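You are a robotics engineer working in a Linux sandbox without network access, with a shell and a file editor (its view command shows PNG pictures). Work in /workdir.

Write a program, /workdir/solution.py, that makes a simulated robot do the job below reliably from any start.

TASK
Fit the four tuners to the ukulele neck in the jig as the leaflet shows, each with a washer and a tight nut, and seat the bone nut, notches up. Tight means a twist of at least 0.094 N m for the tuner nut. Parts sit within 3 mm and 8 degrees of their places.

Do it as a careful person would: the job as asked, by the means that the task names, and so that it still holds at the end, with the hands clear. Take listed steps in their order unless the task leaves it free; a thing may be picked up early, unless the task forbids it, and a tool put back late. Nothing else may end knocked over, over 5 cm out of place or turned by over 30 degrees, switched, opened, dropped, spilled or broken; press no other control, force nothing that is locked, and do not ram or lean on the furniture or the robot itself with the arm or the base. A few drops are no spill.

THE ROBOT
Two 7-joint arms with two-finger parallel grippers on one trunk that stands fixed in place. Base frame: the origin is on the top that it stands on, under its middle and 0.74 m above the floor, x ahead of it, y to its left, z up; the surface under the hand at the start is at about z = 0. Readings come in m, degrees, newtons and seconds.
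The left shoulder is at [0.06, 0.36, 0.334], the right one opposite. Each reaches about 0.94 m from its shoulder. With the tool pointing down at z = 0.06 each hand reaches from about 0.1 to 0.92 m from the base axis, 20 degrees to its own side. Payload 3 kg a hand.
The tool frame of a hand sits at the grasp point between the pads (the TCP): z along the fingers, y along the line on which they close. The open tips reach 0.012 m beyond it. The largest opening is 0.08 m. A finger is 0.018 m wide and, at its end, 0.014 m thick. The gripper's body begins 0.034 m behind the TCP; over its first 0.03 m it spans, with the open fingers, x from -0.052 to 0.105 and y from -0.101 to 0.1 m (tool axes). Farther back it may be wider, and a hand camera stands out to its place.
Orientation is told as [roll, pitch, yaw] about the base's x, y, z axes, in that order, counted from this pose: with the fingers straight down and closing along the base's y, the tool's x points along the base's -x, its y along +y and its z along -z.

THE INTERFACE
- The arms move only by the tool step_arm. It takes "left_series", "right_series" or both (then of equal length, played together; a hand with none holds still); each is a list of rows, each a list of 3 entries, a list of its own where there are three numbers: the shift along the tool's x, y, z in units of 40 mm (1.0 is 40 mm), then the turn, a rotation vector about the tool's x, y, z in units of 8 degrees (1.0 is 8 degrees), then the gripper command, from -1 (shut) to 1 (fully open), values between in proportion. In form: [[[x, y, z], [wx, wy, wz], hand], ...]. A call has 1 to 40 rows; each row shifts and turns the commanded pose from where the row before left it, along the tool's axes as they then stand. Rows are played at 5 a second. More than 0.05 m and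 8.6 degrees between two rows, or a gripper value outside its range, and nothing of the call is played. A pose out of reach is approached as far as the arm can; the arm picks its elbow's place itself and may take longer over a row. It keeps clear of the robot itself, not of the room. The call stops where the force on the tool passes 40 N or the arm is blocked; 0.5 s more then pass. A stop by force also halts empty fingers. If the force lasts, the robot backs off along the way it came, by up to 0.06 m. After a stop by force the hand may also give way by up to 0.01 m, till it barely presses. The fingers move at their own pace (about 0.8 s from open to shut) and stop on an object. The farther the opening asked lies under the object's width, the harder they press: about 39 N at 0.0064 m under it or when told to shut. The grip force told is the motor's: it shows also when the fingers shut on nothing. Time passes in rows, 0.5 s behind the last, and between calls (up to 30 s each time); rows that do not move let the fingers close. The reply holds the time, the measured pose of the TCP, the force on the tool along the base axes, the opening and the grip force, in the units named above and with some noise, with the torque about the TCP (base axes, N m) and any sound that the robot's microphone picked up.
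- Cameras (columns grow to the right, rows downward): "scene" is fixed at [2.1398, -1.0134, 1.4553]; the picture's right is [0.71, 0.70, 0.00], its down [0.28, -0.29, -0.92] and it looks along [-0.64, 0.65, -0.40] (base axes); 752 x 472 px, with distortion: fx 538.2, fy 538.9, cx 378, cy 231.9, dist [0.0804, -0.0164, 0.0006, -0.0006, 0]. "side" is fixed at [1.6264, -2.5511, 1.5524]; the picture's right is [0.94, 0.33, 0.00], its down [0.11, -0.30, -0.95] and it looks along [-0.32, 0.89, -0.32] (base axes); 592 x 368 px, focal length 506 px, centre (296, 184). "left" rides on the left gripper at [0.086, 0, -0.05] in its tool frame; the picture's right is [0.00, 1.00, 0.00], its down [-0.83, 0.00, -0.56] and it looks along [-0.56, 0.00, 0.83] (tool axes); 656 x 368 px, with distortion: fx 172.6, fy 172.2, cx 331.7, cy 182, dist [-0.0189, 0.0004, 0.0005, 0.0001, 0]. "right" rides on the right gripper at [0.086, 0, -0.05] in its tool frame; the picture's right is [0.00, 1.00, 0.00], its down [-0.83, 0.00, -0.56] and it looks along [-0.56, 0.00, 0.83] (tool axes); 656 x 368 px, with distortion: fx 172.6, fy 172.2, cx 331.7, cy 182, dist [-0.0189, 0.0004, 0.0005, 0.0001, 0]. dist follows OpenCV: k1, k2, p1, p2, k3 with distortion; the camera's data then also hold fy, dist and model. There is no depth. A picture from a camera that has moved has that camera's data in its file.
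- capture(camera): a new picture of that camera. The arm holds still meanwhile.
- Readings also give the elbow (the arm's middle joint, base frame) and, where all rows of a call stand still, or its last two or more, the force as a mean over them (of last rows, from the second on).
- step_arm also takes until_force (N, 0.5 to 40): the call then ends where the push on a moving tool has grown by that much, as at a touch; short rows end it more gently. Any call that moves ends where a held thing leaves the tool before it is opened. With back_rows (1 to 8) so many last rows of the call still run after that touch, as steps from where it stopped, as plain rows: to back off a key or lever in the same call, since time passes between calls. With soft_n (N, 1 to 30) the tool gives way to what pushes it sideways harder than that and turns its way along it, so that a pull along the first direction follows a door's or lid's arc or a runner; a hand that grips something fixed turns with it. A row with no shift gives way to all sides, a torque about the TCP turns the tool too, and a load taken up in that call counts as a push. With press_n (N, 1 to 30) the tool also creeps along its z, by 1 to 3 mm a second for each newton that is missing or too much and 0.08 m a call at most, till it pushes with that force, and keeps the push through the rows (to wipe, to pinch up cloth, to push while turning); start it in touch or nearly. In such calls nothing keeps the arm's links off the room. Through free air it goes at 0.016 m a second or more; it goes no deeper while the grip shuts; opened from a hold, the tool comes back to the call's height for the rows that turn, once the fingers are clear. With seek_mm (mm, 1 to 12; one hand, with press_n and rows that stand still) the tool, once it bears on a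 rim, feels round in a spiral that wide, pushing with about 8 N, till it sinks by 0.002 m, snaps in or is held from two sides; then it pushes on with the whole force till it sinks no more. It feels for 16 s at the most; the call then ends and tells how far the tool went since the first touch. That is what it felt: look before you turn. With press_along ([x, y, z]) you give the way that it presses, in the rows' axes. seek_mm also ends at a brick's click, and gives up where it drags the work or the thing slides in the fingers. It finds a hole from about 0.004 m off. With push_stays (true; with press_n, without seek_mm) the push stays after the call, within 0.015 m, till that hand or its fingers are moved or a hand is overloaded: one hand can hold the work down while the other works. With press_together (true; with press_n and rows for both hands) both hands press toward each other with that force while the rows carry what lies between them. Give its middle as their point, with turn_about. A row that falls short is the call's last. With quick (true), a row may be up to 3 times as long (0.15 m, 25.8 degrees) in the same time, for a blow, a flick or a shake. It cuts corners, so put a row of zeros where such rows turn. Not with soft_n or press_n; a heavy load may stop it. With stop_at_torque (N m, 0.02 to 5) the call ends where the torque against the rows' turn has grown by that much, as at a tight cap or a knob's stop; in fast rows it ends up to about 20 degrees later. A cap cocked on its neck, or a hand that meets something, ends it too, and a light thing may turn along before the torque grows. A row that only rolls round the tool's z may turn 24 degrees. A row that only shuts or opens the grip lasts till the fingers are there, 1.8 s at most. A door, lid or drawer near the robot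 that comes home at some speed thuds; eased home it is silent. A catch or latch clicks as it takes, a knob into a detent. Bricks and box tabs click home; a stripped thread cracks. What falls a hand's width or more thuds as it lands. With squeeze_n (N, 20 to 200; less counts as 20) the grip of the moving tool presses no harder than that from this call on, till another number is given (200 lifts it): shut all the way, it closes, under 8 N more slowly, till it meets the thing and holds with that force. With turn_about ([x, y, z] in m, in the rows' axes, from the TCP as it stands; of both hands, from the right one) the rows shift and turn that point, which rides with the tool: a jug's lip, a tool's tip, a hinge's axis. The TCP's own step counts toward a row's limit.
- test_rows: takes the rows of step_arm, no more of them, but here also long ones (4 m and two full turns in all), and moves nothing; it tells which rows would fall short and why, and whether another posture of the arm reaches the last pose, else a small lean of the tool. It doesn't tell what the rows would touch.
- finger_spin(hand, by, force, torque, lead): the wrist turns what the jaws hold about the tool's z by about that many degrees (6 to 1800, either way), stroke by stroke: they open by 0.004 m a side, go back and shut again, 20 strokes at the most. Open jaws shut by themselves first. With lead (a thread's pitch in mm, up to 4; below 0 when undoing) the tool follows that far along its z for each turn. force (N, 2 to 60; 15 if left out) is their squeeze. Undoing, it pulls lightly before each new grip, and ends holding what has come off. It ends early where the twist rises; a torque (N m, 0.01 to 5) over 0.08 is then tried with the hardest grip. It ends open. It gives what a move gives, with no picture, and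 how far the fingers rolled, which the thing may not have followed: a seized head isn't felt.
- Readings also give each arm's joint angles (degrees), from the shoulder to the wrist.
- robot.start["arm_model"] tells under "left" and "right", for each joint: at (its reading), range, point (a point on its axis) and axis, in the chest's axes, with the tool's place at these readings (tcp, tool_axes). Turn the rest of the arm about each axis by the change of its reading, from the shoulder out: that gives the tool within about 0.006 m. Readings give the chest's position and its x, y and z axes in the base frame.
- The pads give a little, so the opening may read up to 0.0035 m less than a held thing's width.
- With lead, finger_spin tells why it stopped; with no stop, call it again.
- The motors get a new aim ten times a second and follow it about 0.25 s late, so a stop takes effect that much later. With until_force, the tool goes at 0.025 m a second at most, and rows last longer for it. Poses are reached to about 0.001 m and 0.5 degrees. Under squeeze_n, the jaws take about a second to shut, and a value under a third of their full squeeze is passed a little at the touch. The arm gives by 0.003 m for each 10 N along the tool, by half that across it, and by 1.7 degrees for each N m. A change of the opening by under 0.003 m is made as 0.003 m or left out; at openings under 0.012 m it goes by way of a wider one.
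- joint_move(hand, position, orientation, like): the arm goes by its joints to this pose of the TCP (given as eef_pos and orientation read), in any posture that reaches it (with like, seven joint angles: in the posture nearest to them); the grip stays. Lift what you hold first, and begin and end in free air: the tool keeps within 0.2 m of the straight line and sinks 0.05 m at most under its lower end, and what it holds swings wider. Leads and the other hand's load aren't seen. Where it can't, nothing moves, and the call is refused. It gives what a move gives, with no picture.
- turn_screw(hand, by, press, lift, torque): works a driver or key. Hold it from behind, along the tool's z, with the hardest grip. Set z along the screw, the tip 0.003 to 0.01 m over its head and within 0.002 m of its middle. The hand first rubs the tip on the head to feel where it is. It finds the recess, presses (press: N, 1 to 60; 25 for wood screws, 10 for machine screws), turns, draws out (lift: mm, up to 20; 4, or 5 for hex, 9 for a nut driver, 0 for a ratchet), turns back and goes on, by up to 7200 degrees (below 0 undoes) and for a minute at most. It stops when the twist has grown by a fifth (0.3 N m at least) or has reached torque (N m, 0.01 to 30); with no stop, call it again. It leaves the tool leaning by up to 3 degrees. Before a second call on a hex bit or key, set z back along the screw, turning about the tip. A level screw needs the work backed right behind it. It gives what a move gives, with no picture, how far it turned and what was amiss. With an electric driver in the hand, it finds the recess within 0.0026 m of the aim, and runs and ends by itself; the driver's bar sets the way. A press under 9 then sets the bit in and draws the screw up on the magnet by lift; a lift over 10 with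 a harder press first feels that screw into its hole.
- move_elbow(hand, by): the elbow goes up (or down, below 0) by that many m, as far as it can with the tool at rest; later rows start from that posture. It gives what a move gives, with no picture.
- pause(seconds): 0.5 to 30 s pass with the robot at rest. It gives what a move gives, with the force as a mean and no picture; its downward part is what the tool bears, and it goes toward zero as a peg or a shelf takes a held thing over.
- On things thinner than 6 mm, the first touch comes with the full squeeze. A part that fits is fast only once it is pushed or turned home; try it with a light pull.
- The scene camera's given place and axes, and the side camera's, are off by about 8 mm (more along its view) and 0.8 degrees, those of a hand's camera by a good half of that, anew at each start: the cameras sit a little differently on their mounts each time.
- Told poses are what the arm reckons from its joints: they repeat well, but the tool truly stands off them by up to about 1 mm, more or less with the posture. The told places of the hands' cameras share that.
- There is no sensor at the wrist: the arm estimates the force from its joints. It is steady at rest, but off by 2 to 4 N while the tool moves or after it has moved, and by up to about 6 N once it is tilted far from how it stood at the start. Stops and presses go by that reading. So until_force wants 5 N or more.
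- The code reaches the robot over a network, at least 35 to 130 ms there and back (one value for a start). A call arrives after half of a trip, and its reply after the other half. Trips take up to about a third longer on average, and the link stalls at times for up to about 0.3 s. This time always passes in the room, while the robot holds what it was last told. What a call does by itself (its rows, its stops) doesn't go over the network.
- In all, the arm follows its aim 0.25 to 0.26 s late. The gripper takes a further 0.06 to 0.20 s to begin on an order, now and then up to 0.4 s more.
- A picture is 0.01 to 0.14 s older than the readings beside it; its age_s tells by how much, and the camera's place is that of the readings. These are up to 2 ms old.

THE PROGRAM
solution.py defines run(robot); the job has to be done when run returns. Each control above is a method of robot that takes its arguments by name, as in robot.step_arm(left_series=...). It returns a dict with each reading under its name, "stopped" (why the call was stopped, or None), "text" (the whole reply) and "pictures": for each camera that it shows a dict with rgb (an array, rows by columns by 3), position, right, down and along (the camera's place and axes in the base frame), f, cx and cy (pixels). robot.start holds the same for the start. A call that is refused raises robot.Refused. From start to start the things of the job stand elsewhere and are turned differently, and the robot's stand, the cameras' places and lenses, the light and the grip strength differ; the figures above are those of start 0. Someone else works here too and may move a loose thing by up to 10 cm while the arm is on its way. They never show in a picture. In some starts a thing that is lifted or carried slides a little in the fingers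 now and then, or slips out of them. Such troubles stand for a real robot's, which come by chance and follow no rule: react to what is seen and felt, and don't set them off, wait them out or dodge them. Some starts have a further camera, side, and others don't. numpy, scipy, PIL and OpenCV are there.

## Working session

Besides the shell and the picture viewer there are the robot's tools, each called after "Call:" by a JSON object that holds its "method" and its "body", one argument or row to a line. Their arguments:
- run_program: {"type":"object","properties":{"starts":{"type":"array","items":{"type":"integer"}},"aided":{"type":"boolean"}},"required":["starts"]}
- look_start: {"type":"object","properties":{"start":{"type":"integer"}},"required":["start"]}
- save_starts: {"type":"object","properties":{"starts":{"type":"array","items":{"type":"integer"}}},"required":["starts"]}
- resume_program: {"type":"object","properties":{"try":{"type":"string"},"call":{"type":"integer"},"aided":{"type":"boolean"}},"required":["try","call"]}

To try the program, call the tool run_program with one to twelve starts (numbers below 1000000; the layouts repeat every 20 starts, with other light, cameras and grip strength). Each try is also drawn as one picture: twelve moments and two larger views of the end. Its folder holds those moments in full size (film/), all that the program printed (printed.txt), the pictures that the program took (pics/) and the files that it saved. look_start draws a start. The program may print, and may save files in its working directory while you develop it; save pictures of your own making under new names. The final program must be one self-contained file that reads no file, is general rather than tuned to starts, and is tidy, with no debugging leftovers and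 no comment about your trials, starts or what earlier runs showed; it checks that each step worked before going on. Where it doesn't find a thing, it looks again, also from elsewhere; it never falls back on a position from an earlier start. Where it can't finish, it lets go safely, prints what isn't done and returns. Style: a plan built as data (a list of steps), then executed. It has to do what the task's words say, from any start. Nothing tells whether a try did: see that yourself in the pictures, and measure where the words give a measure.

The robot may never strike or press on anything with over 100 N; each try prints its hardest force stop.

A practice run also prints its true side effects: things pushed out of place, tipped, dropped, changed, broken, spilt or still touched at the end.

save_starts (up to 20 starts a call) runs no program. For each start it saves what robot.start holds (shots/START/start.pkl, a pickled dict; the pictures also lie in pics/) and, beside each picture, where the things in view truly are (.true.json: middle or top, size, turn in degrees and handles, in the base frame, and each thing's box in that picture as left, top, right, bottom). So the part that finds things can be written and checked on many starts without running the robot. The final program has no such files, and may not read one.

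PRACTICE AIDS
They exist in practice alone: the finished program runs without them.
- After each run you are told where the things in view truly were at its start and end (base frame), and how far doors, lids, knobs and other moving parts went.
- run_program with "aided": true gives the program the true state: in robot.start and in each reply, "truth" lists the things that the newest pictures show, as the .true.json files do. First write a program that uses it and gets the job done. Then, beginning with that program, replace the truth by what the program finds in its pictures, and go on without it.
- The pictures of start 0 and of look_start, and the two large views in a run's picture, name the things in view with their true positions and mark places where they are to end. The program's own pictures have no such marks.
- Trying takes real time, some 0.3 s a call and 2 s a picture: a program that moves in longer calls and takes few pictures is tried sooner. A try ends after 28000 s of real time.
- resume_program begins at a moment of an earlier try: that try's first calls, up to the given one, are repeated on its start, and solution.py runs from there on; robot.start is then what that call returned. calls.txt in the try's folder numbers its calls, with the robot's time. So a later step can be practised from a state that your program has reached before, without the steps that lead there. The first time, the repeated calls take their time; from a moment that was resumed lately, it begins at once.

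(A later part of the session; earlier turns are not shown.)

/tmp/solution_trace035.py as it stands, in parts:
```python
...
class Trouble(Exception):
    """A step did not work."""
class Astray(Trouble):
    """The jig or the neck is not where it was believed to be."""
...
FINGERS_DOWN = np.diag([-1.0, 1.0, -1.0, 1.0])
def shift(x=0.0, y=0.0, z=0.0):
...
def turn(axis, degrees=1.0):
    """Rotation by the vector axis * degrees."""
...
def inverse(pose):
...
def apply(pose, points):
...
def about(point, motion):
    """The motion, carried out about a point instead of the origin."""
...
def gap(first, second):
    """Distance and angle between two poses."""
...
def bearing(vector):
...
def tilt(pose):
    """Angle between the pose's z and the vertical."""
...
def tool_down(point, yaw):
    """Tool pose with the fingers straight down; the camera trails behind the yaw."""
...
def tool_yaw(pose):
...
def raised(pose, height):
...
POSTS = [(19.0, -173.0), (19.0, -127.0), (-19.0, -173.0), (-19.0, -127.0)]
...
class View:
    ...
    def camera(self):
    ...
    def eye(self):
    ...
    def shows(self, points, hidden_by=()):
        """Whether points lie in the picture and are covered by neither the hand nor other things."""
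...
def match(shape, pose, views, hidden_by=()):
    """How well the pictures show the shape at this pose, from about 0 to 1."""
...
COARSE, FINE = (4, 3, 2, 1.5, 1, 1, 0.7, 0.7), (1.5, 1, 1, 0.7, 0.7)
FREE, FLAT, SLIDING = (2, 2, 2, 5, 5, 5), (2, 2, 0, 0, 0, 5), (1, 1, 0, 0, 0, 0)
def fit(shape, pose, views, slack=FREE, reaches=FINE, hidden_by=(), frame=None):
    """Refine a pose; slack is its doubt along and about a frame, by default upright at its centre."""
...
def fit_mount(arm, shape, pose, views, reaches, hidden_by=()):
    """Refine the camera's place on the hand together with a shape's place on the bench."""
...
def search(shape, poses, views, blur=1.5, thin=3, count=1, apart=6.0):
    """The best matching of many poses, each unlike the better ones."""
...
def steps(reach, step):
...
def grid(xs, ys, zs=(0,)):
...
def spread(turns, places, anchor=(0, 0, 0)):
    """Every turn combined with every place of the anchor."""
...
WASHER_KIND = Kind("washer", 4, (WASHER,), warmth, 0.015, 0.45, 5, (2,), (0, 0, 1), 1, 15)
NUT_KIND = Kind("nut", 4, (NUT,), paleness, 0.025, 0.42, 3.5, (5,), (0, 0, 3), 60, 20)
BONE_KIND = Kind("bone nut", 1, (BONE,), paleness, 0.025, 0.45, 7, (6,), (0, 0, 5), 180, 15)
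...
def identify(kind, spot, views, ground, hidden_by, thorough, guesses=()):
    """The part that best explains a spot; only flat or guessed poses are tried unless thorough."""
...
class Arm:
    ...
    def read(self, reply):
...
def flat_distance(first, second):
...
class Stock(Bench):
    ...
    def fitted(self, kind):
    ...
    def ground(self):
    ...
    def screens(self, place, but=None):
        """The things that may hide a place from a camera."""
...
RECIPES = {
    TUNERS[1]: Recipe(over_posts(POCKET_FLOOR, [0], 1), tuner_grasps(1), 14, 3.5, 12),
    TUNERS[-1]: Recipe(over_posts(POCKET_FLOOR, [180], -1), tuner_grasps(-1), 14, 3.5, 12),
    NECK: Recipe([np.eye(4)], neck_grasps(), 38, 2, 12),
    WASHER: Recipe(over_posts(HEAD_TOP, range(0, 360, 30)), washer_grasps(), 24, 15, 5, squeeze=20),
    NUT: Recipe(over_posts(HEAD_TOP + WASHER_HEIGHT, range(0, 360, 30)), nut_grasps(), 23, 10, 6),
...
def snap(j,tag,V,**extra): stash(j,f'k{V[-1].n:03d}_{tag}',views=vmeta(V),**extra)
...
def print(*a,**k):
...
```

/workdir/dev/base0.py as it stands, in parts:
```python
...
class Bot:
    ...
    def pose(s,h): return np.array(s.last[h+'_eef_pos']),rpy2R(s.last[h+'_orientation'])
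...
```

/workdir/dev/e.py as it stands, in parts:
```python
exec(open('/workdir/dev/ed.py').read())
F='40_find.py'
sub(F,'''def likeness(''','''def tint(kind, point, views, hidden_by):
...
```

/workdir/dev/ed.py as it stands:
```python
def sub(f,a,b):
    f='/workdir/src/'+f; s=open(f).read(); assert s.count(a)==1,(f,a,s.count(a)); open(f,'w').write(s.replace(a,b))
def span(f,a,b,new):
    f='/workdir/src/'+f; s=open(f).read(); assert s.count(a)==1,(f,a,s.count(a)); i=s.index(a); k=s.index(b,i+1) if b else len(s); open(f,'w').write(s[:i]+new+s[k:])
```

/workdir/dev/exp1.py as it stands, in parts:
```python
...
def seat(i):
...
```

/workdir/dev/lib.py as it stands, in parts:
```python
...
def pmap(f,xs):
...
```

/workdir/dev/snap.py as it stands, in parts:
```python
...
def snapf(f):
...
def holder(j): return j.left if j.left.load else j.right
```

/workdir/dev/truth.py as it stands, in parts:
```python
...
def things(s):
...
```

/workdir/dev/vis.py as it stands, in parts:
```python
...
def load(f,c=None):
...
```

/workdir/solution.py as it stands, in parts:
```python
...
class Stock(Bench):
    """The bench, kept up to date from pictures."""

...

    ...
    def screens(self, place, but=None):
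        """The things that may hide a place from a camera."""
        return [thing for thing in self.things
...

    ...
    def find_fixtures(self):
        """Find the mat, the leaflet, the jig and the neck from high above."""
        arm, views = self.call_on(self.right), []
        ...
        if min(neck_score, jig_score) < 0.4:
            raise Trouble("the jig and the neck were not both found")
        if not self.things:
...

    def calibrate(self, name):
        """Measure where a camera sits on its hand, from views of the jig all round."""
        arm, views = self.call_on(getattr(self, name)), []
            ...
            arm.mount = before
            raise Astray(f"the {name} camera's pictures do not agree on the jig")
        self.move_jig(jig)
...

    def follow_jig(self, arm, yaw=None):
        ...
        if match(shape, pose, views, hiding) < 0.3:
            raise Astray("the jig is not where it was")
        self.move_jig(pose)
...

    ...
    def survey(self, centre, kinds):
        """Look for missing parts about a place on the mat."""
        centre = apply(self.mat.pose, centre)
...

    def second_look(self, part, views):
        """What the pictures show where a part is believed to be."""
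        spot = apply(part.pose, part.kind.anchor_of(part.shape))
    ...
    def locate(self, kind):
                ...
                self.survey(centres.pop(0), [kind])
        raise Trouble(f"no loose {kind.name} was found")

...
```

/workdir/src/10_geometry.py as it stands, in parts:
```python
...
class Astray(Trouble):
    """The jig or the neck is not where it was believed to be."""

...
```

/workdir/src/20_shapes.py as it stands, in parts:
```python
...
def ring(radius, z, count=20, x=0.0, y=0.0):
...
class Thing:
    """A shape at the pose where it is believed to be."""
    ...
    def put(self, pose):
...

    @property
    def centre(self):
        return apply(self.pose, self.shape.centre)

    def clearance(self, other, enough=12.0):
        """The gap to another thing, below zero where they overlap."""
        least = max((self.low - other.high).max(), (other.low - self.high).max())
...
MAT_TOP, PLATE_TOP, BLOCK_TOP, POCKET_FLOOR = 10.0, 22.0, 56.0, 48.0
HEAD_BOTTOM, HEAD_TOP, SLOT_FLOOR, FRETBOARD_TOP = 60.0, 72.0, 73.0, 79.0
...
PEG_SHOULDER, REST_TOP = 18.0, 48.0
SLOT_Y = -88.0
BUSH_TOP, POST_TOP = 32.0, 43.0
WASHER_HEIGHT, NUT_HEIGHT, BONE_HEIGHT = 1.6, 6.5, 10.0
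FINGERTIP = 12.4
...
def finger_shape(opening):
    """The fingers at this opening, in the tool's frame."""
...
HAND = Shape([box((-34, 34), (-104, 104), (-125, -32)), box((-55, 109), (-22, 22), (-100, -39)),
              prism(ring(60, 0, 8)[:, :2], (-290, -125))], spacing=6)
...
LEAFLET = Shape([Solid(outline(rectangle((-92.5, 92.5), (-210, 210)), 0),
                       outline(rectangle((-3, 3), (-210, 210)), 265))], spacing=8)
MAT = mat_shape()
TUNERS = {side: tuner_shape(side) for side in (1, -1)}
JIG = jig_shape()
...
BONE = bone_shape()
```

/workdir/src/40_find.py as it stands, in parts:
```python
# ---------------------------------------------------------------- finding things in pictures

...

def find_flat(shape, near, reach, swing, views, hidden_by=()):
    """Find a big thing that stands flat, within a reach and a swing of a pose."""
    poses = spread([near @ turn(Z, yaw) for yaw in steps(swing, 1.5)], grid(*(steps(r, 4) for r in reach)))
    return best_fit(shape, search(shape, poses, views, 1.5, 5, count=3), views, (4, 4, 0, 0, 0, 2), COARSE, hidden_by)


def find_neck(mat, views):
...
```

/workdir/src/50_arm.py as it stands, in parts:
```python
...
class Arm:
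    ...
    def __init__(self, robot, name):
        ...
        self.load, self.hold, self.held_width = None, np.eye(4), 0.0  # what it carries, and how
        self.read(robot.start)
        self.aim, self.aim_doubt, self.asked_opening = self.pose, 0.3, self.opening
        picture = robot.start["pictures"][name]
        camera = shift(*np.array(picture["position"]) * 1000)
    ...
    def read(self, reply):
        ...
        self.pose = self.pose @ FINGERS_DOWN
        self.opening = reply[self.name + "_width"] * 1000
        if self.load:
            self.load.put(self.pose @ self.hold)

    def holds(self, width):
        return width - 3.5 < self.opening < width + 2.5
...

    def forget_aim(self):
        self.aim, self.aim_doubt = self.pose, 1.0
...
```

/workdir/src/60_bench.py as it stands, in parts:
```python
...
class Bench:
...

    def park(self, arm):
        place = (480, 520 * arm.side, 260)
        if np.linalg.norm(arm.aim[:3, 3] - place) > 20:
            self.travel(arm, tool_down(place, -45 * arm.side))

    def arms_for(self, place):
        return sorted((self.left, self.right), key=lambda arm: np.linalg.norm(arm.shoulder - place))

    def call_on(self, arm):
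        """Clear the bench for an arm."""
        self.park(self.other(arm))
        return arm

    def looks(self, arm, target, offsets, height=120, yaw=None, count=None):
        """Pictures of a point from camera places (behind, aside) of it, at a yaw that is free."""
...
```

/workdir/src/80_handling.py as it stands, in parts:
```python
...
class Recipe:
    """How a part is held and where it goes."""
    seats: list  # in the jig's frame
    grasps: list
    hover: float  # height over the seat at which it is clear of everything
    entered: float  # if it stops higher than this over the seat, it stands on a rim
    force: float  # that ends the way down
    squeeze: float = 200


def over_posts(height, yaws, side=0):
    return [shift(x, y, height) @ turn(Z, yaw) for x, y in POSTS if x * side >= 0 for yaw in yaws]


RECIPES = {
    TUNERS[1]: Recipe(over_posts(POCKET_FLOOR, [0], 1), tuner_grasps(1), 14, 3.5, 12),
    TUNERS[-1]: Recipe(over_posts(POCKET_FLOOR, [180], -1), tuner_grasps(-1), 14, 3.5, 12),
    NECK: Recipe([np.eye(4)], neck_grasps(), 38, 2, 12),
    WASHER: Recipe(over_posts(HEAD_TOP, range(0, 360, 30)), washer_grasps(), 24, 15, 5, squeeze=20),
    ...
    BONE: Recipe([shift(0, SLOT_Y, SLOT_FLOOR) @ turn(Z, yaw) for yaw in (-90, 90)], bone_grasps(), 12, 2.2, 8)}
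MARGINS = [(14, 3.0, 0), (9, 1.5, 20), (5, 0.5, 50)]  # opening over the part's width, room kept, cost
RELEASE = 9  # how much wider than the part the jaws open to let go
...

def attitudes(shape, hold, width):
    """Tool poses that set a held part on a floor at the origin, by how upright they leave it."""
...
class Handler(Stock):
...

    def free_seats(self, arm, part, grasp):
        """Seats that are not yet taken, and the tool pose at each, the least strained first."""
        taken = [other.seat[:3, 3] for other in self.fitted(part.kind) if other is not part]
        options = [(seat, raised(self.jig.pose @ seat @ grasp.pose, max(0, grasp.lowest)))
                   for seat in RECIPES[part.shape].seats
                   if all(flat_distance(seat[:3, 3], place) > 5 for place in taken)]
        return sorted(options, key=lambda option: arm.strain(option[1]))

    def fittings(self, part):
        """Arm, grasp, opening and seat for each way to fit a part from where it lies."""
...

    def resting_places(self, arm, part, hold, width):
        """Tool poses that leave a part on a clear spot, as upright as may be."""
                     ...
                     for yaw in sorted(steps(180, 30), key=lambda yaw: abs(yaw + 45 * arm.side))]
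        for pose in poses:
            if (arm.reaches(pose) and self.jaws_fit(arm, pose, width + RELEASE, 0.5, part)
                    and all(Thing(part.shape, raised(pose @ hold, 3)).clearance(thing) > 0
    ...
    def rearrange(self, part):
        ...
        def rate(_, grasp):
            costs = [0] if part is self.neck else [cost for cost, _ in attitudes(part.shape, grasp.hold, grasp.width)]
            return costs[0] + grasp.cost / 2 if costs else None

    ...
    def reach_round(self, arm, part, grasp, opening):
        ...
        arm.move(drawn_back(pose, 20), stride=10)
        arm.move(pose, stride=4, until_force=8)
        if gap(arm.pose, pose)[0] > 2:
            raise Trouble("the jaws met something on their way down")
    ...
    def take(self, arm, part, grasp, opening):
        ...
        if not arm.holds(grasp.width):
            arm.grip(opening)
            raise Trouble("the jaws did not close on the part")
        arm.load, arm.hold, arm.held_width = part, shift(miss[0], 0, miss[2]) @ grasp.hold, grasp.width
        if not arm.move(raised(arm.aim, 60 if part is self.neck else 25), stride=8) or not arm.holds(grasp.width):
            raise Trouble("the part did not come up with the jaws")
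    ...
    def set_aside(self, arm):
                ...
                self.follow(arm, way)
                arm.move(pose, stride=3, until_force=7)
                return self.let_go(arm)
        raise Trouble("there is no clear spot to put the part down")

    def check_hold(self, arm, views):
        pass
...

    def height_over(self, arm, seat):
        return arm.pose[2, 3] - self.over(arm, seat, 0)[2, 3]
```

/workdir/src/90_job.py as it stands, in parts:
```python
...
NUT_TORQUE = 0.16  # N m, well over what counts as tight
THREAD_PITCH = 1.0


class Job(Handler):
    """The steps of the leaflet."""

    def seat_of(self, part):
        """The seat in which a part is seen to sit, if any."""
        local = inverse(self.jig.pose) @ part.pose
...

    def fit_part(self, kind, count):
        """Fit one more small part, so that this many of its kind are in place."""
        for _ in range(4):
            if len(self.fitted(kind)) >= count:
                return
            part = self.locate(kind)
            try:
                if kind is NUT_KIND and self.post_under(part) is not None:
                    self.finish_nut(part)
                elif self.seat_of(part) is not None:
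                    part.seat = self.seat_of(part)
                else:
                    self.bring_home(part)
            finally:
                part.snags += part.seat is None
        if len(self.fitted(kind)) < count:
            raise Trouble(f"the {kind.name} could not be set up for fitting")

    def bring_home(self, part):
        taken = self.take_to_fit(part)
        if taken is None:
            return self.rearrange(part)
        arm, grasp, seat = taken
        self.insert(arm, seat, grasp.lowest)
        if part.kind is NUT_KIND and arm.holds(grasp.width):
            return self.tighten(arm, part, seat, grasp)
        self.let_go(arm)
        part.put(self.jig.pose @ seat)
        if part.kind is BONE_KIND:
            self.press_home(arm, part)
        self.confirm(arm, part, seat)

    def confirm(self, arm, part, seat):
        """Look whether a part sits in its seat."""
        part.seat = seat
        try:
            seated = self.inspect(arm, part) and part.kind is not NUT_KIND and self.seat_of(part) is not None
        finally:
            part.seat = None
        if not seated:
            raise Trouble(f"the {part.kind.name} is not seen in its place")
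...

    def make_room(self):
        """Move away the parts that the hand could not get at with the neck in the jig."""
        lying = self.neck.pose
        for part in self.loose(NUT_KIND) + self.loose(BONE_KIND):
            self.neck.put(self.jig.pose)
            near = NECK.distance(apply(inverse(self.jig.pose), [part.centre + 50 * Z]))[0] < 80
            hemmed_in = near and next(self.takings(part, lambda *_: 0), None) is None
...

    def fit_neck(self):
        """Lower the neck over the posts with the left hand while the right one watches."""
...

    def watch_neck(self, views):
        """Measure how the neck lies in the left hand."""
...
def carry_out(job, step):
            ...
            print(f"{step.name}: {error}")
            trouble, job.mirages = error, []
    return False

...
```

```bash
cd /workdir && cat > /tmp/a.py <<'E'
exec(open('/workdir/dev/snap.py').read())
def one(f):
    j,V=snapf(f); a=holder(j)
    if not a.load or a.load.kind not in (WASHER_KIND,NUT_KIND,BONE_KIND) or len(V)<3: return []
    out=[]; kind=WASHER_KIND if a.load.kind is WASHER_KIND else NUT_KIND; sh=kind.shapes[0]
    for x,y in POSTS:
        there=[p for p in j.fitted(kind) if flat_distance(p.seat[:3,3],(x,y,0))<5]
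        seats=[s for s in RECIPES[sh].seats if flat_distance(s[:3,3],(x,y,0))<5][:1]
        poses=np.array([raised(j.jig.pose@s@turn(Z,w),h) for s in seats for w in np.arange(0,kind.period,5) for h in (0,1.5,3,4.7,6.4)])
        spot=apply(poses[0],kind.anchor); hid=[t for t in j.screens(spot,there[0] if there else None) if t is not a.load]
        if not all(v.shows(spot[None])[0] for v in V[:2]): continue
        g=search(sh,poses,V,1.0,1,1,2)
        t=identify(kind,spot,V,j.ground(),hid,False,g); L=inverse(j.jig.pose)@t.pose
        out.append((kind.name,bool(there),f.split('_start')[1][:7],round(t.score,2),round(flat_distance(L[:3,3],(x,y,0)),1),round(L[2,3]-seats[0][2,3],1),round(tilt(L)),round(match(sh,g[0],V,hid),2)))
    return out
R=sum(pmap(one,sorted(f for s in (0,1,3,6,10) for f in glob.glob(f'/workdir/runs/035_start{s}/k*_jig.pkl'))),[])
for k in ('washer','nut'):
    for t in (True,False):
        r=[x for x in R if x[:2]==(k,t)]; A=np.array([x[3:] for x in r]); print(k,t,len(r))
        for i,n in enumerate(('score','dist','z','tilt','guess')): print('   ',n,np.percentile(A[:,i],[0,5,25,50,75,95,100]))
E
time OMP_NUM_THREADS=1 python3 /tmp/a.py
```

```text
washer True 30
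    score [0.39 0.4  0.46 0.53 0.58 0.61 0.64]
    dist [0.1  0.2  0.3  0.5  0.67 1.06 1.4 ]
    z [-1.4  -0.81  0.    0.    0.    0.    0.  ]
    tilt [ 0.    0.    0.    0.    0.    6.55 10.  ]
    guess [0.4  0.4  0.45 0.48 0.53 0.57 0.58]
washer False 50
    score [0.03 0.07 0.13 0.18 0.23 0.3  0.32]
    dist [ 0.2   0.2   0.62  2.1   4.3   5.82 15.2 ]
    z [-3.   -2.35 -1.27 -0.25  0.    1.25  4.3 ]
    tilt [ 0.   0.   0.  13.  17.  24.1 28. ]
    guess [0.03 0.06 0.12 0.14 0.16 0.19 0.2 ]
nut True 36
    score [0.38 0.44 0.47 0.51 0.55 0.6  0.62]
    dist [0.1  0.2  0.47 0.6  0.9  1.25 1.9 ]
    z [-1.6 -1.6 -1.6 -1.6 -0.1  0.2  0.6]
    tilt [0. 0. 0. 0. 2. 3. 4.]
    guess [0.32 0.37 0.41 0.46 0.5  0.55 0.59]
nut False 48
    score [0.05 0.08 0.26 0.32 0.34 0.37 0.43]
    dist [0.3  0.5  0.9  1.25 2.   2.6  3.5 ]
    z [-5.9  -5.63 -4.62 -3.85 -1.75 -1.6  -0.2 ]
    tilt [ 0.    0.    5.   11.5  16.   21.65 25.  ]
    guess [0.05 0.09 0.12 0.16 0.19 0.21 0.21]
real	0m23.805s
user	0m44.757s
sys	0m1.178s
```

```bash
cd /workdir && mkdir -p backup && cp -r src backup/src_035 && python3 - <<'E'
exec(open('/workdir/dev/ed.py').read())
# ---- arm
sub('50_arm.py','''        self.read(robot.start)
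''','''        self.read(robot.start)
        self.easy_joints = self.joints
''')
sub('50_arm.py','''        self.opening = reply[self.name + "_width"] * 1000
''','''        self.opening, self.joints = reply[self.name + "_width"] * 1000, list(reply[self.name + "_joint angles"])
''')
sub('50_arm.py','''    def holds(self, width):''','''    @property
    def flipped(self):
        """Whether the wrist has turned over, which cuts the arm's reach."""
        return abs(self.joints[4]) > 100

    def holds(self, width):''')
sub('50_arm.py','''    def forget_aim(self):''','''    def feel(self, pose, stride, force):
        """Move towards a pose till something is in the way; a touch counts when it is felt twice."""
        for _ in range(4):
            before = self.pose
            if self.move(pose, stride=stride, until_force=force) or gap(before, self.pose)[0] < 1.2:
                return

    def forget_aim(self):''')
# ---- bench
span('60_bench.py','    def park(self, arm):','    def arms_for','''    def park(self, arm):
        place, yaw = np.array([480, 520 * arm.side, 260]), -45 * arm.side
        if arm.flipped:
            arm.move(shift(40, 0, max(0, 220 - arm.aim[2, 3])) @ arm.aim)
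            arm.read(self.robot.joint_move(hand=arm.name, position=(place / 1000).tolist(),
                                           orientation=[0, 0, yaw], like=arm.easy_joints))
            arm.forget_aim()
        elif np.linalg.norm(arm.aim[:3, 3] - place) > 20:
            self.travel(arm, tool_down(place, yaw))

''')
sub('60_bench.py','''        self.park(self.other(arm))
        return arm''','''        self.park(self.other(arm))
        if arm.flipped:
            self.park(arm)
        return arm''')
# ---- find
sub('40_find.py','''def find_flat(shape, near, reach, swing, views, hidden_by=()):
    """Find a big thing that stands flat, within a reach and a swing of a pose."""
    poses = spread([near @ turn(Z, yaw) for yaw in steps(swing, 1.5)], grid(*(steps(r, 4) for r in reach)))
    return best_fit(shape, search(shape, poses, views, 1.5, 5, count=3), views, (4, 4, 0, 0, 0, 2), COARSE, hidden_by)
''','''def find_flat(shape, near, reach, swing, views, hidden_by=()):
    """Find a big thing that stands flat, within a reach and a swing of a pose."""
    poses = spread([near @ turn(Z, yaw) for yaw in steps(swing, 1.5)], grid(*(steps(r, 4) for r in reach)))
    poses = [near, *search(shape, poses, views, 1.5, 5, count=4)]
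    return best_fit(shape, poses, views, (4, 4, 0, 0, 0, 2), COARSE, hidden_by)
''')
E
cat > src/70_stock.py <<'E'
# ---------------------------------------------------------------- keeping track of things

OVERVIEWS = [(560, -40, 180), (480, -40, 180), (470, -220, 90)]  # tool x, y and yaw
SURVEY = [(90, 0, 90), (90, 120, 90), (-90, 120, 90), (-90, 0, 90), (0, -60, 0)]  # ahead, outward and yaw
SURVEY_CENTRES = [(70, -350, 10), (70, 350, 10), (70, -110, 10), (70, 110, 10)]  # on the mat
HEAD_MIDDLE = (0, -150, HEAD_TOP)


def over_posts(height, yaws, side=0):
    return [shift(x, y, height) @ turn(Z, yaw) for x, y in POSTS if x * side >= 0 for yaw in yaws]


SEATS = {  # in the jig's frame
    TUNERS[1]: over_posts(POCKET_FLOOR, [0], 1),
    TUNERS[-1]: over_posts(POCKET_FLOOR, [180], -1),
    NECK: [np.eye(4)],
    WASHER: over_posts(HEAD_TOP, range(0, 360, 30)),
    NUT: over_posts(HEAD_TOP + WASHER_HEIGHT, range(0, 360, 30)),
    BONE: [shift(0, SLOT_Y, SLOT_FLOOR) @ turn(Z, yaw) for yaw in (-90, 90)]}


def flat_distance(first, second):
    return np.linalg.norm((np.asarray(first) - second)[:2])


class Stock(Bench):
    """The bench, kept up to date from pictures."""

    def __init__(self, robot):
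        super().__init__(robot)
        self.mat = self.leaflet = self.jig = self.neck = None
        self.calibrated = []
        self.mirages = []  # the things that turned out not to be where they were believed

    def parts(self, kind):
        return [thing for thing in self.things if thing.kind is kind]

    def fitted(self, kind):
        return [part for part in self.parts(kind) if part.seat is not None]

    def loose(self, kind):
        return [part for part in self.parts(kind) if part.seat is None]

    def missing(self, kind):
        return kind.count - len(self.parts(kind))

    def vacant(self, part):
        """The seats for a part that no other one has taken."""
        taken = [other.seat[:3, 3] for other in self.fitted(part.kind) if other is not part]
        return [seat for seat in SEATS[part.shape] if all(flat_distance(seat[:3, 3], place) > 5 for place in taken)]

    def seat_near(self, part):
        """The vacant seat that a part is in or right above, if any."""
        local, centre = inverse(self.jig.pose) @ part.pose, part.shape.centre
        seats = [seat for seat in self.vacant(part)
                 if flat_distance(apply(seat, centre), apply(local, centre)) < 3 and local[2, 3] > seat[2, 3] - 5]
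        return min(seats, key=lambda seat: gap(seat, local)[1], default=None)

    def seat_of(self, part):
        """The seat in which a part is seen to sit, if any."""
        seat, local = self.seat_near(part), inverse(self.jig.pose) @ part.pose
        if seat is None:
            return None
        distance, angle = gap(seat, local)
        return seat if distance < 2.2 and (tilt(local) if part.shape in (WASHER, NUT) else angle) < 7 else None

    def ground(self):
        return Ground([self.mat, self.jig] + [self.neck] * (self.neck.seat is not None))

    def screens(self, place, but=None):
        """The things that may hide a place from a camera."""
        return [thing for thing in self.things
                if thing is not but and (thing.kind is None or flat_distance(thing.centre, place) < 100)]

    def forget(self, part):
        self.things.remove(part)
        self.mirages.append(part)

    def move_jig(self, pose):
        self.jig.put(pose)
        for thing in self.things:
            if thing.seat is not None:
                thing.put(pose @ thing.seat)

    # ------------------------------------------------------------ the jig and the neck

    def find_fixtures(self):
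        """Find the mat, the leaflet, the jig and the neck from high above."""
        arm, views, tuners = self.call_on(self.right), [], self.fitted(TUNER_KIND)
        for x, y, yaw in OVERVIEWS:
            self.travel(arm, tool_down((x, y + self.swing, 290), yaw))
            views.append(arm.look())
        mat = self.mat.pose if self.calibrated else find_mat(views)
        leaflet, _ = find_flat(LEAFLET, mat @ shift(-207), (30, 130), 6, views)
        neck, neck_score = find_neck(mat, views)
        if tuners and abs(neck[2, 3]) < 5 and tilt(neck) < 3:  # nothing but the jig holds it at this height
            jig, jig_score = fit(NECK, shift(*neck[:2, 3]) @ turn(Z, bearing(neck[:3, 0])), views, FLAT), neck_score
        else:
            jig, jig_score = find_flat(JIG, self.jig.pose if self.calibrated else mat,
                                       (110, 110) if self.swing else (40, 60), 12, views, [Thing(NECK, neck), *tuners])
        if neck_score < 0.35 or jig_score < (0.25 if tuners else 0.4):
            raise Trouble("the jig and the neck were not both found")
        if not self.things:
            self.things = [Thing(shape, mat) for shape in (MAT, LEAFLET, JIG, NECK)]
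            self.mat, self.leaflet, self.jig, self.neck = self.things
        for thing, pose in zip(self.things, (mat, leaflet, jig, neck)):
            thing.put(pose)
        self.move_jig(jig)

    def calibrate(self, name):
        """Measure where a camera sits on its hand, from views of the jig all round."""
        arm, views = self.call_on(getattr(self, name)), []
        for yaw, y, height in ((0, -150, 100), (90, -150, 100), (180, -150, 100), (180, 20, 170), (0, 60, 170)):
            views += self.looks(arm, apply(self.jig.pose, (0, y, BLOCK_TOP)), [(30, 0)], height, -yaw * arm.side)
        before = arm.mount
        jig = fit_mount(arm, JIG, self.jig.pose, views, (10, 8, 6) + COARSE, [self.neck])
        if match(JIG, jig, views, [self.neck]) < 0.55:
            arm.mount = before
            raise Astray(f"the {name} camera's pictures do not agree on the jig")
        self.move_jig(jig)
        self.calibrated.append(arm)

    def look_at_head(self, arm, yaw=None):
        return self.looks(arm, apply(self.jig.pose, HEAD_MIDDLE), AROUND, 105, yaw, 3)

    def refit_jig(self, views):
        """Correct the jig's place, by the neck once that is in it; tells whether the pictures show it."""
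        frame = self.jig.pose @ shift(*HEAD_MIDDLE)
        shape, hiding = (JIG, self.things[3:]) if self.neck.seat is None else (NECK, self.things[4:])
        hiding = [thing for thing in hiding if thing in self.screens(frame[:3, 3])]
        pose = fit(shape, self.jig.pose, views, (2, 2, 0, 0, 0, 0.3), COARSE, hiding, frame)
        shown = match(shape, pose, views, hiding) > 0.3
        if shown:
            self.move_jig(pose)
        return shown

    def measure_jig(self, arm, yaw=None):
        views = self.look_at_head(arm, yaw)
        if not self.refit_jig(views):
            raise Astray("the jig is not where it was")
        return views

    def measure_neck(self):
        """Measure from close by how the neck lies."""
        arm = self.call_on(self.left)
        views = self.looks(arm, apply(self.neck.pose, HEAD_MIDDLE), AROUND, 105, count=3)
        views += self.looks(arm, apply(self.neck.pose, (0, 60, FRETBOARD_TOP)), AROUND, 130, count=2)
        pose, score = best_fit(NECK, [self.neck.pose], views, (3, 3, 3, 2, 2, 1), (6, 5) + COARSE, self.things[4:])
        if score < 0.3:
            raise Astray("the neck is not where it was")
        self.neck.put(pose)

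    # ------------------------------------------------------------ the small parts

    def is_new(self, part):
        """Whether a part that was made out in pictures is one of the missing ones."""
        return (self.missing(part.kind) > 0
                and all(np.linalg.norm(part.centre - other.centre) > 8 for other in self.parts(part.kind))
                and all(part.clearance(other) > -1.5 for other in self.things if other.kind))

    def is_plain(self, part, views):
        """Whether pictures from afar leave no doubt of a part; any cluster of corners resembles a nut."""
        return (part.score > part.kind.sure
                and all(flat_distance(part.centre, mirage.centre) > 6 for mirage in self.mirages)
                and (part.kind is not NUT_KIND or tint(NUT_KIND, part.centre, views, self.things[:4]) > 0.035))

    def notice(self, kind, views, centre):
        """Add the missing parts of a kind that the pictures show plainly; gives the doubtful ones."""
        ground, cells, hunches = self.ground(), centre + grid(steps(230, 1.5), steps(230, 1.5))[:, :, 0], []
        places = [spot for spot in spots(kind, cells, views, ground, self.things[:4])
                  if apply(inverse(self.mat.pose), spot)[0] < 258]
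        for thorough, most in ((False, 10), (True, 3)):
            known = [thing for thing in self.things if thing.kind]
            places = [spot for spot in places
                      if all(part.shape.distance(apply(inverse(part.pose), [spot]))[0] > 4 for part in known)]
            found = [identify(kind, spot, views, ground, self.screens(spot), thorough)
                     for spot in places[:most + self.missing(kind)] if self.missing(kind)]
            for part in sorted(found, key=lambda part: -part.score):
                on_post = kind is NUT_KIND and self.seat_near(part) is not None
                if part.score > 0.75 * kind.sure and self.is_new(part) and not on_post:
                    (self.things if self.is_plain(part, views) else hunches).append(part)
        return sorted(hunches, key=lambda part: -part.score)

    def follow_up(self, hunches):
        """Keep those of some doubtful parts that two close looks bear out."""
        for part in itertools.islice(filter(self.is_new, hunches), 3):
            self.things.append(part)
            arm = self.call_on(self.arms_for(part.centre)[0])
            try:
                if self.inspect(arm, part):
                    self.inspect(arm, part, 80)
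            except Trouble:
                self.forget(part)
                raise

    def survey(self, centre, kinds):
        """Look for missing parts about a place on the mat."""
        centre = apply(self.mat.pose, centre)
        arm, views = self.call_on(self.arms_for(centre)[0]), []
        for ahead, outward, yaw in SURVEY:
            target = np.clip(centre + (ahead, outward * arm.side, 0), (300, -600, 10), (640, 600, 10))
            views += self.looks(arm, target, [(50, 0)], 190, -yaw * arm.side)
        for hunches in [self.notice(kind, views, centre) for kind in kinds if self.missing(kind)]:
            self.follow_up(hunches)

    def search_head(self, kind):
        """Look for a part that has fallen into one of its seats or onto the neck's head."""
        views, hunches = self.measure_jig(self.call_on(self.arms_for(self.jig.centre)[0])), []
        hiding = self.screens(apply(self.jig.pose, HEAD_MIDDLE))
        for shape in kind.shapes:
            seated = [raised(self.jig.pose @ seat @ turn(Z, yaw), height) for yaw in steps(12, 6)
                      for seat in self.vacant(Thing(shape, self.jig.pose, kind)) for height in np.arange(0, 8, 1.6)]
            options = [(seated, 0.28)] if seated else []
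            if shape in (WASHER, NUT):
                places = apply(self.jig.pose, grid(steps(30, 1.5), steps(66, 1.5) - 136, [HEAD_TOP]))
                options.append((spread(kind.flat_turns, places), 0.8 * kind.sure))
            for poses, least in options:
                found = [Thing(shape, pose, kind, match(shape, pose, views, hiding))
                         for pose in search(shape, np.array(poses), views, 1.0, 1, 8)]
                hunches += [part for part in found if part.score > least]
        self.follow_up(sorted(hunches, key=lambda part: -part.score))

    def find_missing(self, kind):
        """Look for the parts of a kind that are not accounted for, first where the last one was lost."""
        lost = [part.centre for part in self.mirages if part.kind is kind][-1:]
        centres = [apply(inverse(self.mat.pose), place) for place in lost]
        centres += sorted(SURVEY_CENTRES, key=lambda centre: sum(
            flat_distance(apply(self.mat.pose, centre), place) for place in lost))
        fell_near_head = any(flat_distance(place, apply(self.jig.pose, HEAD_MIDDLE)) < 110 for place in lost)
        if self.missing(kind) and fell_near_head and (kind is TUNER_KIND or self.neck.seat is not None):
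            self.search_head(kind)
        for centre in centres:
            if self.missing(kind):
                self.survey(centre, [kind])

    def least_match(self, part):
        """Less proof is needed of a part at a seat, where it is expected and partly hidden."""
        return part.kind.sure * (1.0 if self.seat_near(part) is None else 0.7)

    def second_look(self, part, views):
        """What the pictures show where a part is believed to be."""
        spot = apply(part.pose, part.kind.anchor_of(part.shape))
        scene = part.kind, spot, views, self.ground(), self.screens(spot, part)
        found = identify(*scene, False, [part.pose])
        if found.score < self.least_match(part) + 0.1 or tilt(found.pose) > 3:
            found = max(found, identify(*scene, True, [found.pose]), key=lambda option: option.score)
        return found

    def inspect(self, arm, part, swing=0):
        """Look at a part and its neighbours till it is seen where it was last seen; tells whether it is there."""
        for _ in range(3):
            place = part.centre
            views = self.looks(arm, place, AROUND, 105, tool_yaw(arm.aim) + swing, 3)
            neighbours = [other for kind in KINDS for other in self.loose(kind)
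                          if other is not part and flat_distance(other.centre, place) < 60]
            for other in [part] + neighbours:
                found = self.second_look(other, views)
                if found.score > (self.least_match(found) if other is part else other.score):
                    other.shape, other.score = found.shape, found.score
                    other.put(found.pose)
                elif other is part or found.score < 0.6 * other.kind.sure:
                    self.forget(other)
            if part not in self.things or np.linalg.norm(part.centre - place) < 3.5:
                return part in self.things
            swing = 80
        self.forget(part)
        return False

    def locate(self, kind):
        """A loose part of a kind, seen from close by: one that lies on the work, or else one that stands well."""
        for _ in range(4):
            self.find_missing(kind)
            if not self.loose(kind):
                break
            part = min(self.loose(kind), key=lambda part: (
                part.snags + tilt(part.pose) / 60 - part.score - 9 * (part.centre[2] > BLOCK_TOP)))
            if self.inspect(self.call_on(self.arms_for(part.centre)[0]), part):
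                return part
        raise Trouble(f"no loose {kind.name} was found")


E
python3 - <<'E'
exec(open('/workdir/dev/ed.py').read())
f='80_handling.py'
span(f,'''    seats: list  # in the jig's frame''','MARGINS =','''    grasps: list
    hover: float  # height over the seat at which it is clear of everything
    entered: float  # if it stops higher than this over the seat, it stands on a rim
    force: float  # that ends the way down
    squeeze: float = 200


RECIPES = {
    TUNERS[1]: Recipe(tuner_grasps(1), 14, 3.5, 12),
    TUNERS[-1]: Recipe(tuner_grasps(-1), 14, 3.5, 12),
    NECK: Recipe(neck_grasps(), 38, 2, 12),
    WASHER: Recipe(washer_grasps(), 26, 15, 5, squeeze=20),
    NUT: Recipe(nut_grasps(), 25, 12.5, 6),
    BONE: Recipe(bone_grasps(), 12, 2.2, 8)}
''')
sub(f,'"""How a part is held and where it goes."""','"""How a part is held and brought into its seat."""')
span(f,'def attitudes(','# ------','''def attitudes(shape, hold, width, drop=0.0):
    """Tool poses that set a held part on a spot at the origin, with their costs; round it the floor may drop."""
    fingers, options = finger_shape(round(width + RELEASE)).corners, []
    for lean in steps(55, 5):
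        tool = FINGERS_DOWN @ turn(Y, lean)
        bottom, fingertip, hand = (apply(tool, corners)[:, 2].min() for corners in (
            apply(hold, shape.corners), fingers, HAND.corners + 3 * Z))
        fall = max(0, bottom - min(fingertip, hand + drop) + 1)
        if fall < 5:
            options.append((tilt(tool @ hold) + 0.3 * abs(lean) + 3 * fall + 0.2 * drop,
                            raised(tool, fall + 0.5 - bottom)))
    return sorted(options, key=lambda option: option[0])


''')
span(f,'    def free_seats(','    def fittings','''    def free_seats(self, arm, part, grasp):
        """Vacant seats and the tool pose at each: the least strained first, and those behind others."""
        options = [(seat, raised(self.jig.pose @ seat @ grasp.pose, max(0, grasp.lowest))) for seat in self.vacant(part)]
        return sorted(options, key=lambda option: arm.strain(option[1]) + flat_distance(option[1][:3, 3], part.centre) * -0.05)

''')
span(f,'    def resting_places(','        for pose in poses:\n            if (arm.reaches','''    def clear_spots(self, arm, part):
        """Level spots with room for a part, each with the drop around it: on the mat and on the neck's rest."""
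        heights = Ground([thing for thing in self.things if thing is not part])
        disc = np.vstack([ring(radius, 0, 40) for radius in range(4, 56, 6)])
        places = apply(self.mat.pose, grid(np.arange(-50, 215, 12), steps(460, 12)).reshape(-1, 3))
        places = [place + heights.under(place) * Z for place in places
                  if np.ptp(heights.under(place + disc)) == 0 and heights.under(place) < MAT_TOP + 1]
        places.sort(key=lambda place: flat_distance(place, part.centre) + flat_distance(place, arm.shoulder + 430 * X))
        return {0.0: places[:30:5], REST_TOP - MAT_TOP: [apply(self.mat.pose, REST_MIDDLE)]}

    def ways_down(self, part, hold, width):
        """Cost, tool pose and drop of the attitudes in which a part can be set down, the best first."""
        drops = [0.0] + [REST_TOP - MAT_TOP] * (self.neck.seat is not None)
        return sorted(((cost, tool, drop) for drop in drops for cost, tool in attitudes(part.shape, hold, width, drop)[:3]),
                      key=lambda option: option[0])

    def resting_places(self, arm, part, hold, width):
        """Tool poses that leave a part on a clear spot, as upright as may be."""
        if part is self.neck:
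            rest = self.mat.pose @ shift(REST_MIDDLE[0], 0, REST_TOP - HEAD_BOTTOM + 1)
            poses = [rest @ about(HEAD.centre, turn(Z, yaw)) @ inverse(hold) for yaw in sorted(steps(12, 3), key=abs)]
        else:
            places = self.clear_spots(arm, part)
            poses = [shift(*place) @ turn(Z, yaw + self.swing) @ shift(*-apply(tool @ hold, part.shape.centre)[:2]) @ tool
                     for _, tool, drop in self.ways_down(part, hold, width) for place in places[drop]
                     for yaw in sorted(steps(180, 30), key=lambda yaw: abs(yaw + 45 * arm.side))]
''')
sub(f,'''            costs = [0] if part is self.neck else [cost for cost, _ in attitudes(part.shape, grasp.hold, grasp.width)]
''','''            costs = [0] if part is self.neck else [way[0] for way in self.ways_down(part, grasp.hold, grasp.width)]
''')
sub(f,'        arm.move(pose, stride=4, until_force=8)\n','        arm.feel(pose, 4, 8)\n')
sub(f,'                arm.move(pose, stride=3, until_force=7)\n','                arm.feel(pose, 3, 7)\n')
sub(f,'''            arm.grip(opening)
            raise''','''            arm.grip(opening)
            if part.kind and part.snags > 1:
                self.forget(part)
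            raise''')
span(f,'    def check_hold(','    def height_over','''    def check_hold(self, arm, view):
        """See whether a tuner or the bone nut has slid down or turned between the jaws."""
        part = arm.load
        if part.kind in (TUNER_KIND, BONE_KIND):
            spins = steps(15 * (part.kind is TUNER_KIND), 2.5)
            poses = np.array([raised(part.pose, -slide) @ turn(Z, spin) for slide in np.arange(-2, 9, 0.7) for spin in spins])
            pose = search(part.shape, poses, [view], 1.0, 1)[0]
            pose = fit(part.shape, pose, [view], (0.1, 0.1, 1.5, 0, 0, spins.max() / 4), frame=pose)
            if match(part.shape, pose, [view]) > max(0.35, match(part.shape, part.pose, [view]) + 0.16):
                arm.hold = inverse(arm.pose) @ pose
                part.put(pose)

    def over(self, arm, seat, height):
        """The tool pose that has its load this high over a seat."""
        return raised(self.jig.pose @ seat @ inverse(arm.hold), height)

    def lane(self, arm, end):
        """Tool poses that lead to the head over the open mat; a part that fell beside the neck would be out of reach."""
        (x, y, _), (end_x, end_y, end_z) = apply(inverse(self.jig.pose), [arm.aim[:3, 3], end[:3, 3]])
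        if abs(x) < 40 and abs(y) < 215:
            return []
        if arm.load.kind is TUNER_KIND:
            places = [(110, -260, 75)] * (x > 0 and y > -230) + [(end_x, -270, end_z)]
        else:
            places = [(115, np.clip(y, -260, 260), 75), (115, end_y, end_z)]
        return [shift(*place) @ turn(Z, bearing(place - arm.shoulder) - bearing(end[:3, 3] - arm.shoulder))
                @ shift(*-end[:3, 3]) @ end for place in apply(self.jig.pose, places)]

    def carry(self, arm, seat):
        """Bring the load over its seat, and measure both from there."""
        hover, views = RECIPES[arm.load.shape].hover, []
        for pose in self.lane(arm, self.over(arm, seat, hover + 5)):
            way = self.route(arm, pose)
            if way:
                self.follow(arm, way)
        for _ in range(2):
            views.append(arm.look())
            self.check_hold(arm, views[-1])
            if not self.refit_jig(views) and len(views) == 2:
                self.measure_jig(arm)
            self.travel(arm, self.over(arm, seat, hover))

    def insert(self, arm, seat, lowest):
        """Lower the load into its seat, trying small offsets while it lands on a rim."""
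        recipe = RECIPES[arm.load.shape]
        self.carry(arm, seat)
        for offset in np.vstack([ring(0, 0, 1), ring(0.8, 0, 5), ring(1.6, 0, 8)]):
            aside = shift(*offset)
            if offset.any():
                arm.move(raised(arm.aim, 2.5), aside @ self.over(arm, seat, self.height_over(arm, seat) + 2.5))
            arm.feel(aside @ self.over(arm, seat, lowest), 2, recipe.force)
            if not arm.holds(arm.held_width):
                raise Trouble("the part has slipped out of the jaws")
            if self.height_over(arm, seat) < recipe.entered:
                return
        raise Trouble("the part does not go into its place")

''')
sub('20_shapes.py','SLOT_Y = -88.0','REST_MIDDLE = (165.0, -150.0, REST_TOP)\nSLOT_Y = -88.0')
f='90_job.py'
sub(f,'THREAD_PITCH = 1.0\n','THREAD_PITCH = 1.0\nTHREAD_LENGTH = POCKET_FLOOR + BUSH_TOP - HEAD_TOP - WASHER_HEIGHT  # above the washer\n')
span(f,'    def seat_of(self, part):','    def make_room','''    def fit_part(self, kind, count):
        """Fit small parts of a kind till this many are in place."""
        for _ in range(3 + count - len(self.fitted(kind))):
            if len(self.fitted(kind)) >= count:
                return
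            part = self.locate(kind)
            arm, seat = self.arms_for(part.centre)[0], self.seat_near(part)
            try:
                if kind is NUT_KIND and seat is not None and tilt(part.pose) < 20:
                    self.finish_nut(arm, part, seat)
                elif self.seat_of(part) is not None:
                    part.seat = self.seat_of(part)
                elif kind is WASHER_KIND and seat is not None:
                    self.settle(arm, part, seat)
                else:
                    self.bring_home(part)
            finally:
                part.snags += part.seat is None
        if len(self.fitted(kind)) < count:
            raise Trouble(f"the {kind.name} could not be set up for fitting")

    def bring_home(self, part):
        taken = self.take_to_fit(part)
        if taken is None:
            return self.rearrange(part)
        arm, grasp, seat = taken
        self.insert(arm, seat, grasp.lowest)
        if part.kind is NUT_KIND:
            return self.tighten(arm, part, seat, grasp, THREAD_LENGTH)
        self.let_go(arm)
        self.settle(arm, part, seat)

    def settle(self, arm, part, seat):
        """Press a washer or the bone nut home with the fingertips, and look whether the part sits in its seat."""
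        part.put(self.jig.pose @ seat)
        if part.kind in PRESSES:
            arm.asked_opening, force = PRESSES[part.kind]
            top = tool_down((*part.pose[:2, 3], part.high[2] + FINGERTIP), tool_yaw(arm.aim))
            self.travel(arm, raised(top, 22))
            arm.grip(arm.asked_opening)
            arm.feel(raised(top, -3), 2, force)
            arm.move(raised(top, 25), stride=8)
        part.seat = self.seat_of(part) if self.inspect(arm, part) else None
        if part.seat is None:
            raise Trouble(f"the {part.kind.name} is not seen in its place")
        self.move_jig(self.jig.pose)

    def finish_nut(self, arm, nut, seat):
        """Tighten a nut that is already on its post."""
        height = np.clip(nut.pose[2, 3] - seat[2, 3], 0, THREAD_LENGTH)
        nut.put(shift(*apply(self.jig.pose @ seat, height * Z)) @ turn(Z, bearing(nut.pose[:3, 0])))
        grasp = min((grasp for grasp in RECIPES[NUT].grasps if grasp.lowest is not None),
                    key=lambda grasp: arm.strain(nut.pose @ grasp.pose))
        if not self.reach_round(arm, nut, grasp, grasp.width + RELEASE):
            raise Trouble("the nut on the post cannot be reached")
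        self.tighten(arm, nut, seat, grasp, height)

    def tighten(self, arm, nut, seat, grasp, height):
        """Run a nut down from a height over its seat till the twist has twice risen to the torque."""
        lowest = apply(self.jig.pose @ seat, grasp.pose[:3, 3])
        arm.load, arm.held_width, stops = None, grasp.width, 0
        while stops < 2 and height > -6:
            arm.read(self.robot.finger_spin(hand=arm.name, by=720, force=15, torque=NUT_TORQUE, lead=THREAD_PITCH))
            arm.forget_aim()
            arm.asked_opening, twisted = arm.opening, "twist" in (arm.reply["stopped"] or "")
            stops += twisted
            height -= THREAD_PITCH * (arm.reply["fingers rolled"] if twisted else 720) / 360
            arm.move(shift(*lowest + max(0, height) * Z - arm.aim[:3, 3]) @ arm.aim)  # the strokes let the hand drift
        self.let_go(arm)
        nut.put(raised(self.jig.pose @ seat, max(0, height)))
        if stops < 2 or height > 2.5:
            raise Trouble("the nut does not get tight on its washer")
        nut.seat = seat

''')
sub(f,'\n\nclass Job','\nPRESSES = {WASHER_KIND: (12.5, 6), BONE_KIND: (0, 14)}  # opening of the jaws and force\n\n\nclass Job')
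sub(f,'''        lying = self.neck.pose
''','''        lying = self.neck.pose
        for kind in (NUT_KIND, BONE_KIND):
            self.find_missing(kind)
''')
span(f,'    def fit_neck(self):','    def watch_neck','''    def check_tuners(self):
        """See that all tuners are still in their pockets, and put back those that are not."""
        views = self.measure_jig(self.call_on(self.right), 90)
        for tuner in self.fitted(TUNER_KIND):
            if match(tuner.shape, tuner.pose, views, self.screens(tuner.centre, tuner)) < 0.2:
                tuner.seat = None
        self.fit_part(TUNER_KIND, TUNER_KIND.count)

    def fit_neck(self):
        """Put the neck over the posts, turning it on its rest first where it lies the wrong way."""
        if flat_distance(apply(self.neck.pose, HEAD_MIDDLE), apply(self.jig.pose, HEAD_MIDDLE)) > 70:
            self.check_tuners()
        for _ in range(3):
            self.measure_neck()
            self.neck.seat = self.seat_of(self.neck)
            if self.neck.seat is not None:
                return self.move_jig(self.jig.pose)
            try:
                taken = self.take_to_fit(self.neck)
                if taken is None:
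                    self.rearrange(self.neck)
                else:
                    self.lower_neck(*taken)
            finally:
                self.neck.snags += 1
        raise Trouble("the neck is not seen to lie in the jig")

    def lower_neck(self, arm, grasp, seat):
        """Lower the neck with the left hand while the right one watches."""
        recipe = RECIPES[NECK]
        self.travel(arm, self.over(arm, seat, recipe.hover + 4))
        self.watch_neck(self.looks(self.right, apply(self.neck.pose, HEAD_MIDDLE), [(60, 0)], 95, 90))
        for height in (recipe.hover, recipe.hover - 3, 25, 14, 5):
            arm.move(self.over(arm, seat, height), stride=2, until_force=recipe.force)
            self.watch_neck([self.right.look()])
        arm.feel(self.over(arm, seat, grasp.lowest), 2, recipe.force)
        if self.height_over(arm, seat) > 12:
            raise Trouble("the neck does not go down over the posts")
        self.let_go(arm)

''')
sub(f,'''            trouble, job.mirages = error, []
''','''            trouble = error
''')
E
cat > /tmp/a.py <<'E'
exec(open('/workdir/dev/snap.py').read())
for s in (0,1,2,3,6,8,10,12,15,17):
    for f in sorted(glob.glob(f'/workdir/runs/035_start{s}/k*_jig.pkl')):
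        j,V=snapf(f)
        if not holder(j).load and len(j.fitted(TUNER_KIND))==4 and j.neck.seat is None:
            print(s,[round(match(t.shape,t.pose,V,j.screens(t.centre,t)),2) for t in j.fitted(TUNER_KIND)],[round(match(t.shape,raised(t.pose,5),V,j.screens(t.centre,t)),2) for t in j.fitted(TUNER_KIND)]); break
E
python3 /tmp/a.py
```

```text
0 [np.float64(0.2), np.float64(0.53), np.float64(0.52), np.float64(0.56)] [np.float64(0.27), np.float64(0.22), np.float64(0.19), np.float64(0.33)]
1 [np.float64(0.52), np.float64(0.52), np.float64(0.55), np.float64(0.51)] [np.float64(0.31), np.float64(0.27), np.float64(0.36), np.float64(0.3)]
2 [np.float64(0.52), np.float64(0.46), np.float64(0.47), np.float64(0.44)] [np.float64(0.19), np.float64(0.24), np.float64(0.2), np.float64(0.28)]
3 [np.float64(0.55), np.float64(0.46), np.float64(0.49), np.float64(0.5)] [np.float64(0.33), np.float64(0.17), np.float64(0.21), np.float64(0.25)]
6 [np.float64(0.5), np.float64(0.52), np.float64(0.53), np.float64(0.53)] [np.float64(0.27), np.float64(0.25), np.float64(0.32), np.float64(0.33)]
8 [np.float64(0.51), np.float64(0.52), np.float64(0.49), np.float64(0.51)] [np.float64(0.29), np.float64(0.25), np.float64(0.2), np.float64(0.29)]
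10 [np.float64(0.53), np.float64(0.5), np.float64(0.54), np.float64(0.49)] [np.float64(0.27), np.float64(0.24), np.float64(0.3), np.float64(0.3)]
12 [np.float64(0.5), np.float64(0.54), np.float64(0.51), np.float64(0.51)] [np.float64(0.34), np.float64(0.19), np.float64(0.29), np.float64(0.25)]
15 [np.float64(0.45), np.float64(0.5), np.float64(0.56), np.float64(0.52)] [np.float64(0.21), np.float64(0.19), np.float64(0.17), np.float64(0.32)]
17 [np.float64(0.5), np.float64(0.55), np.float64(0.53), np.float64(0.52)] [np.float64(0.3), np.float64(0.39), np.float64(0.26), np.float64(0.29)]
```

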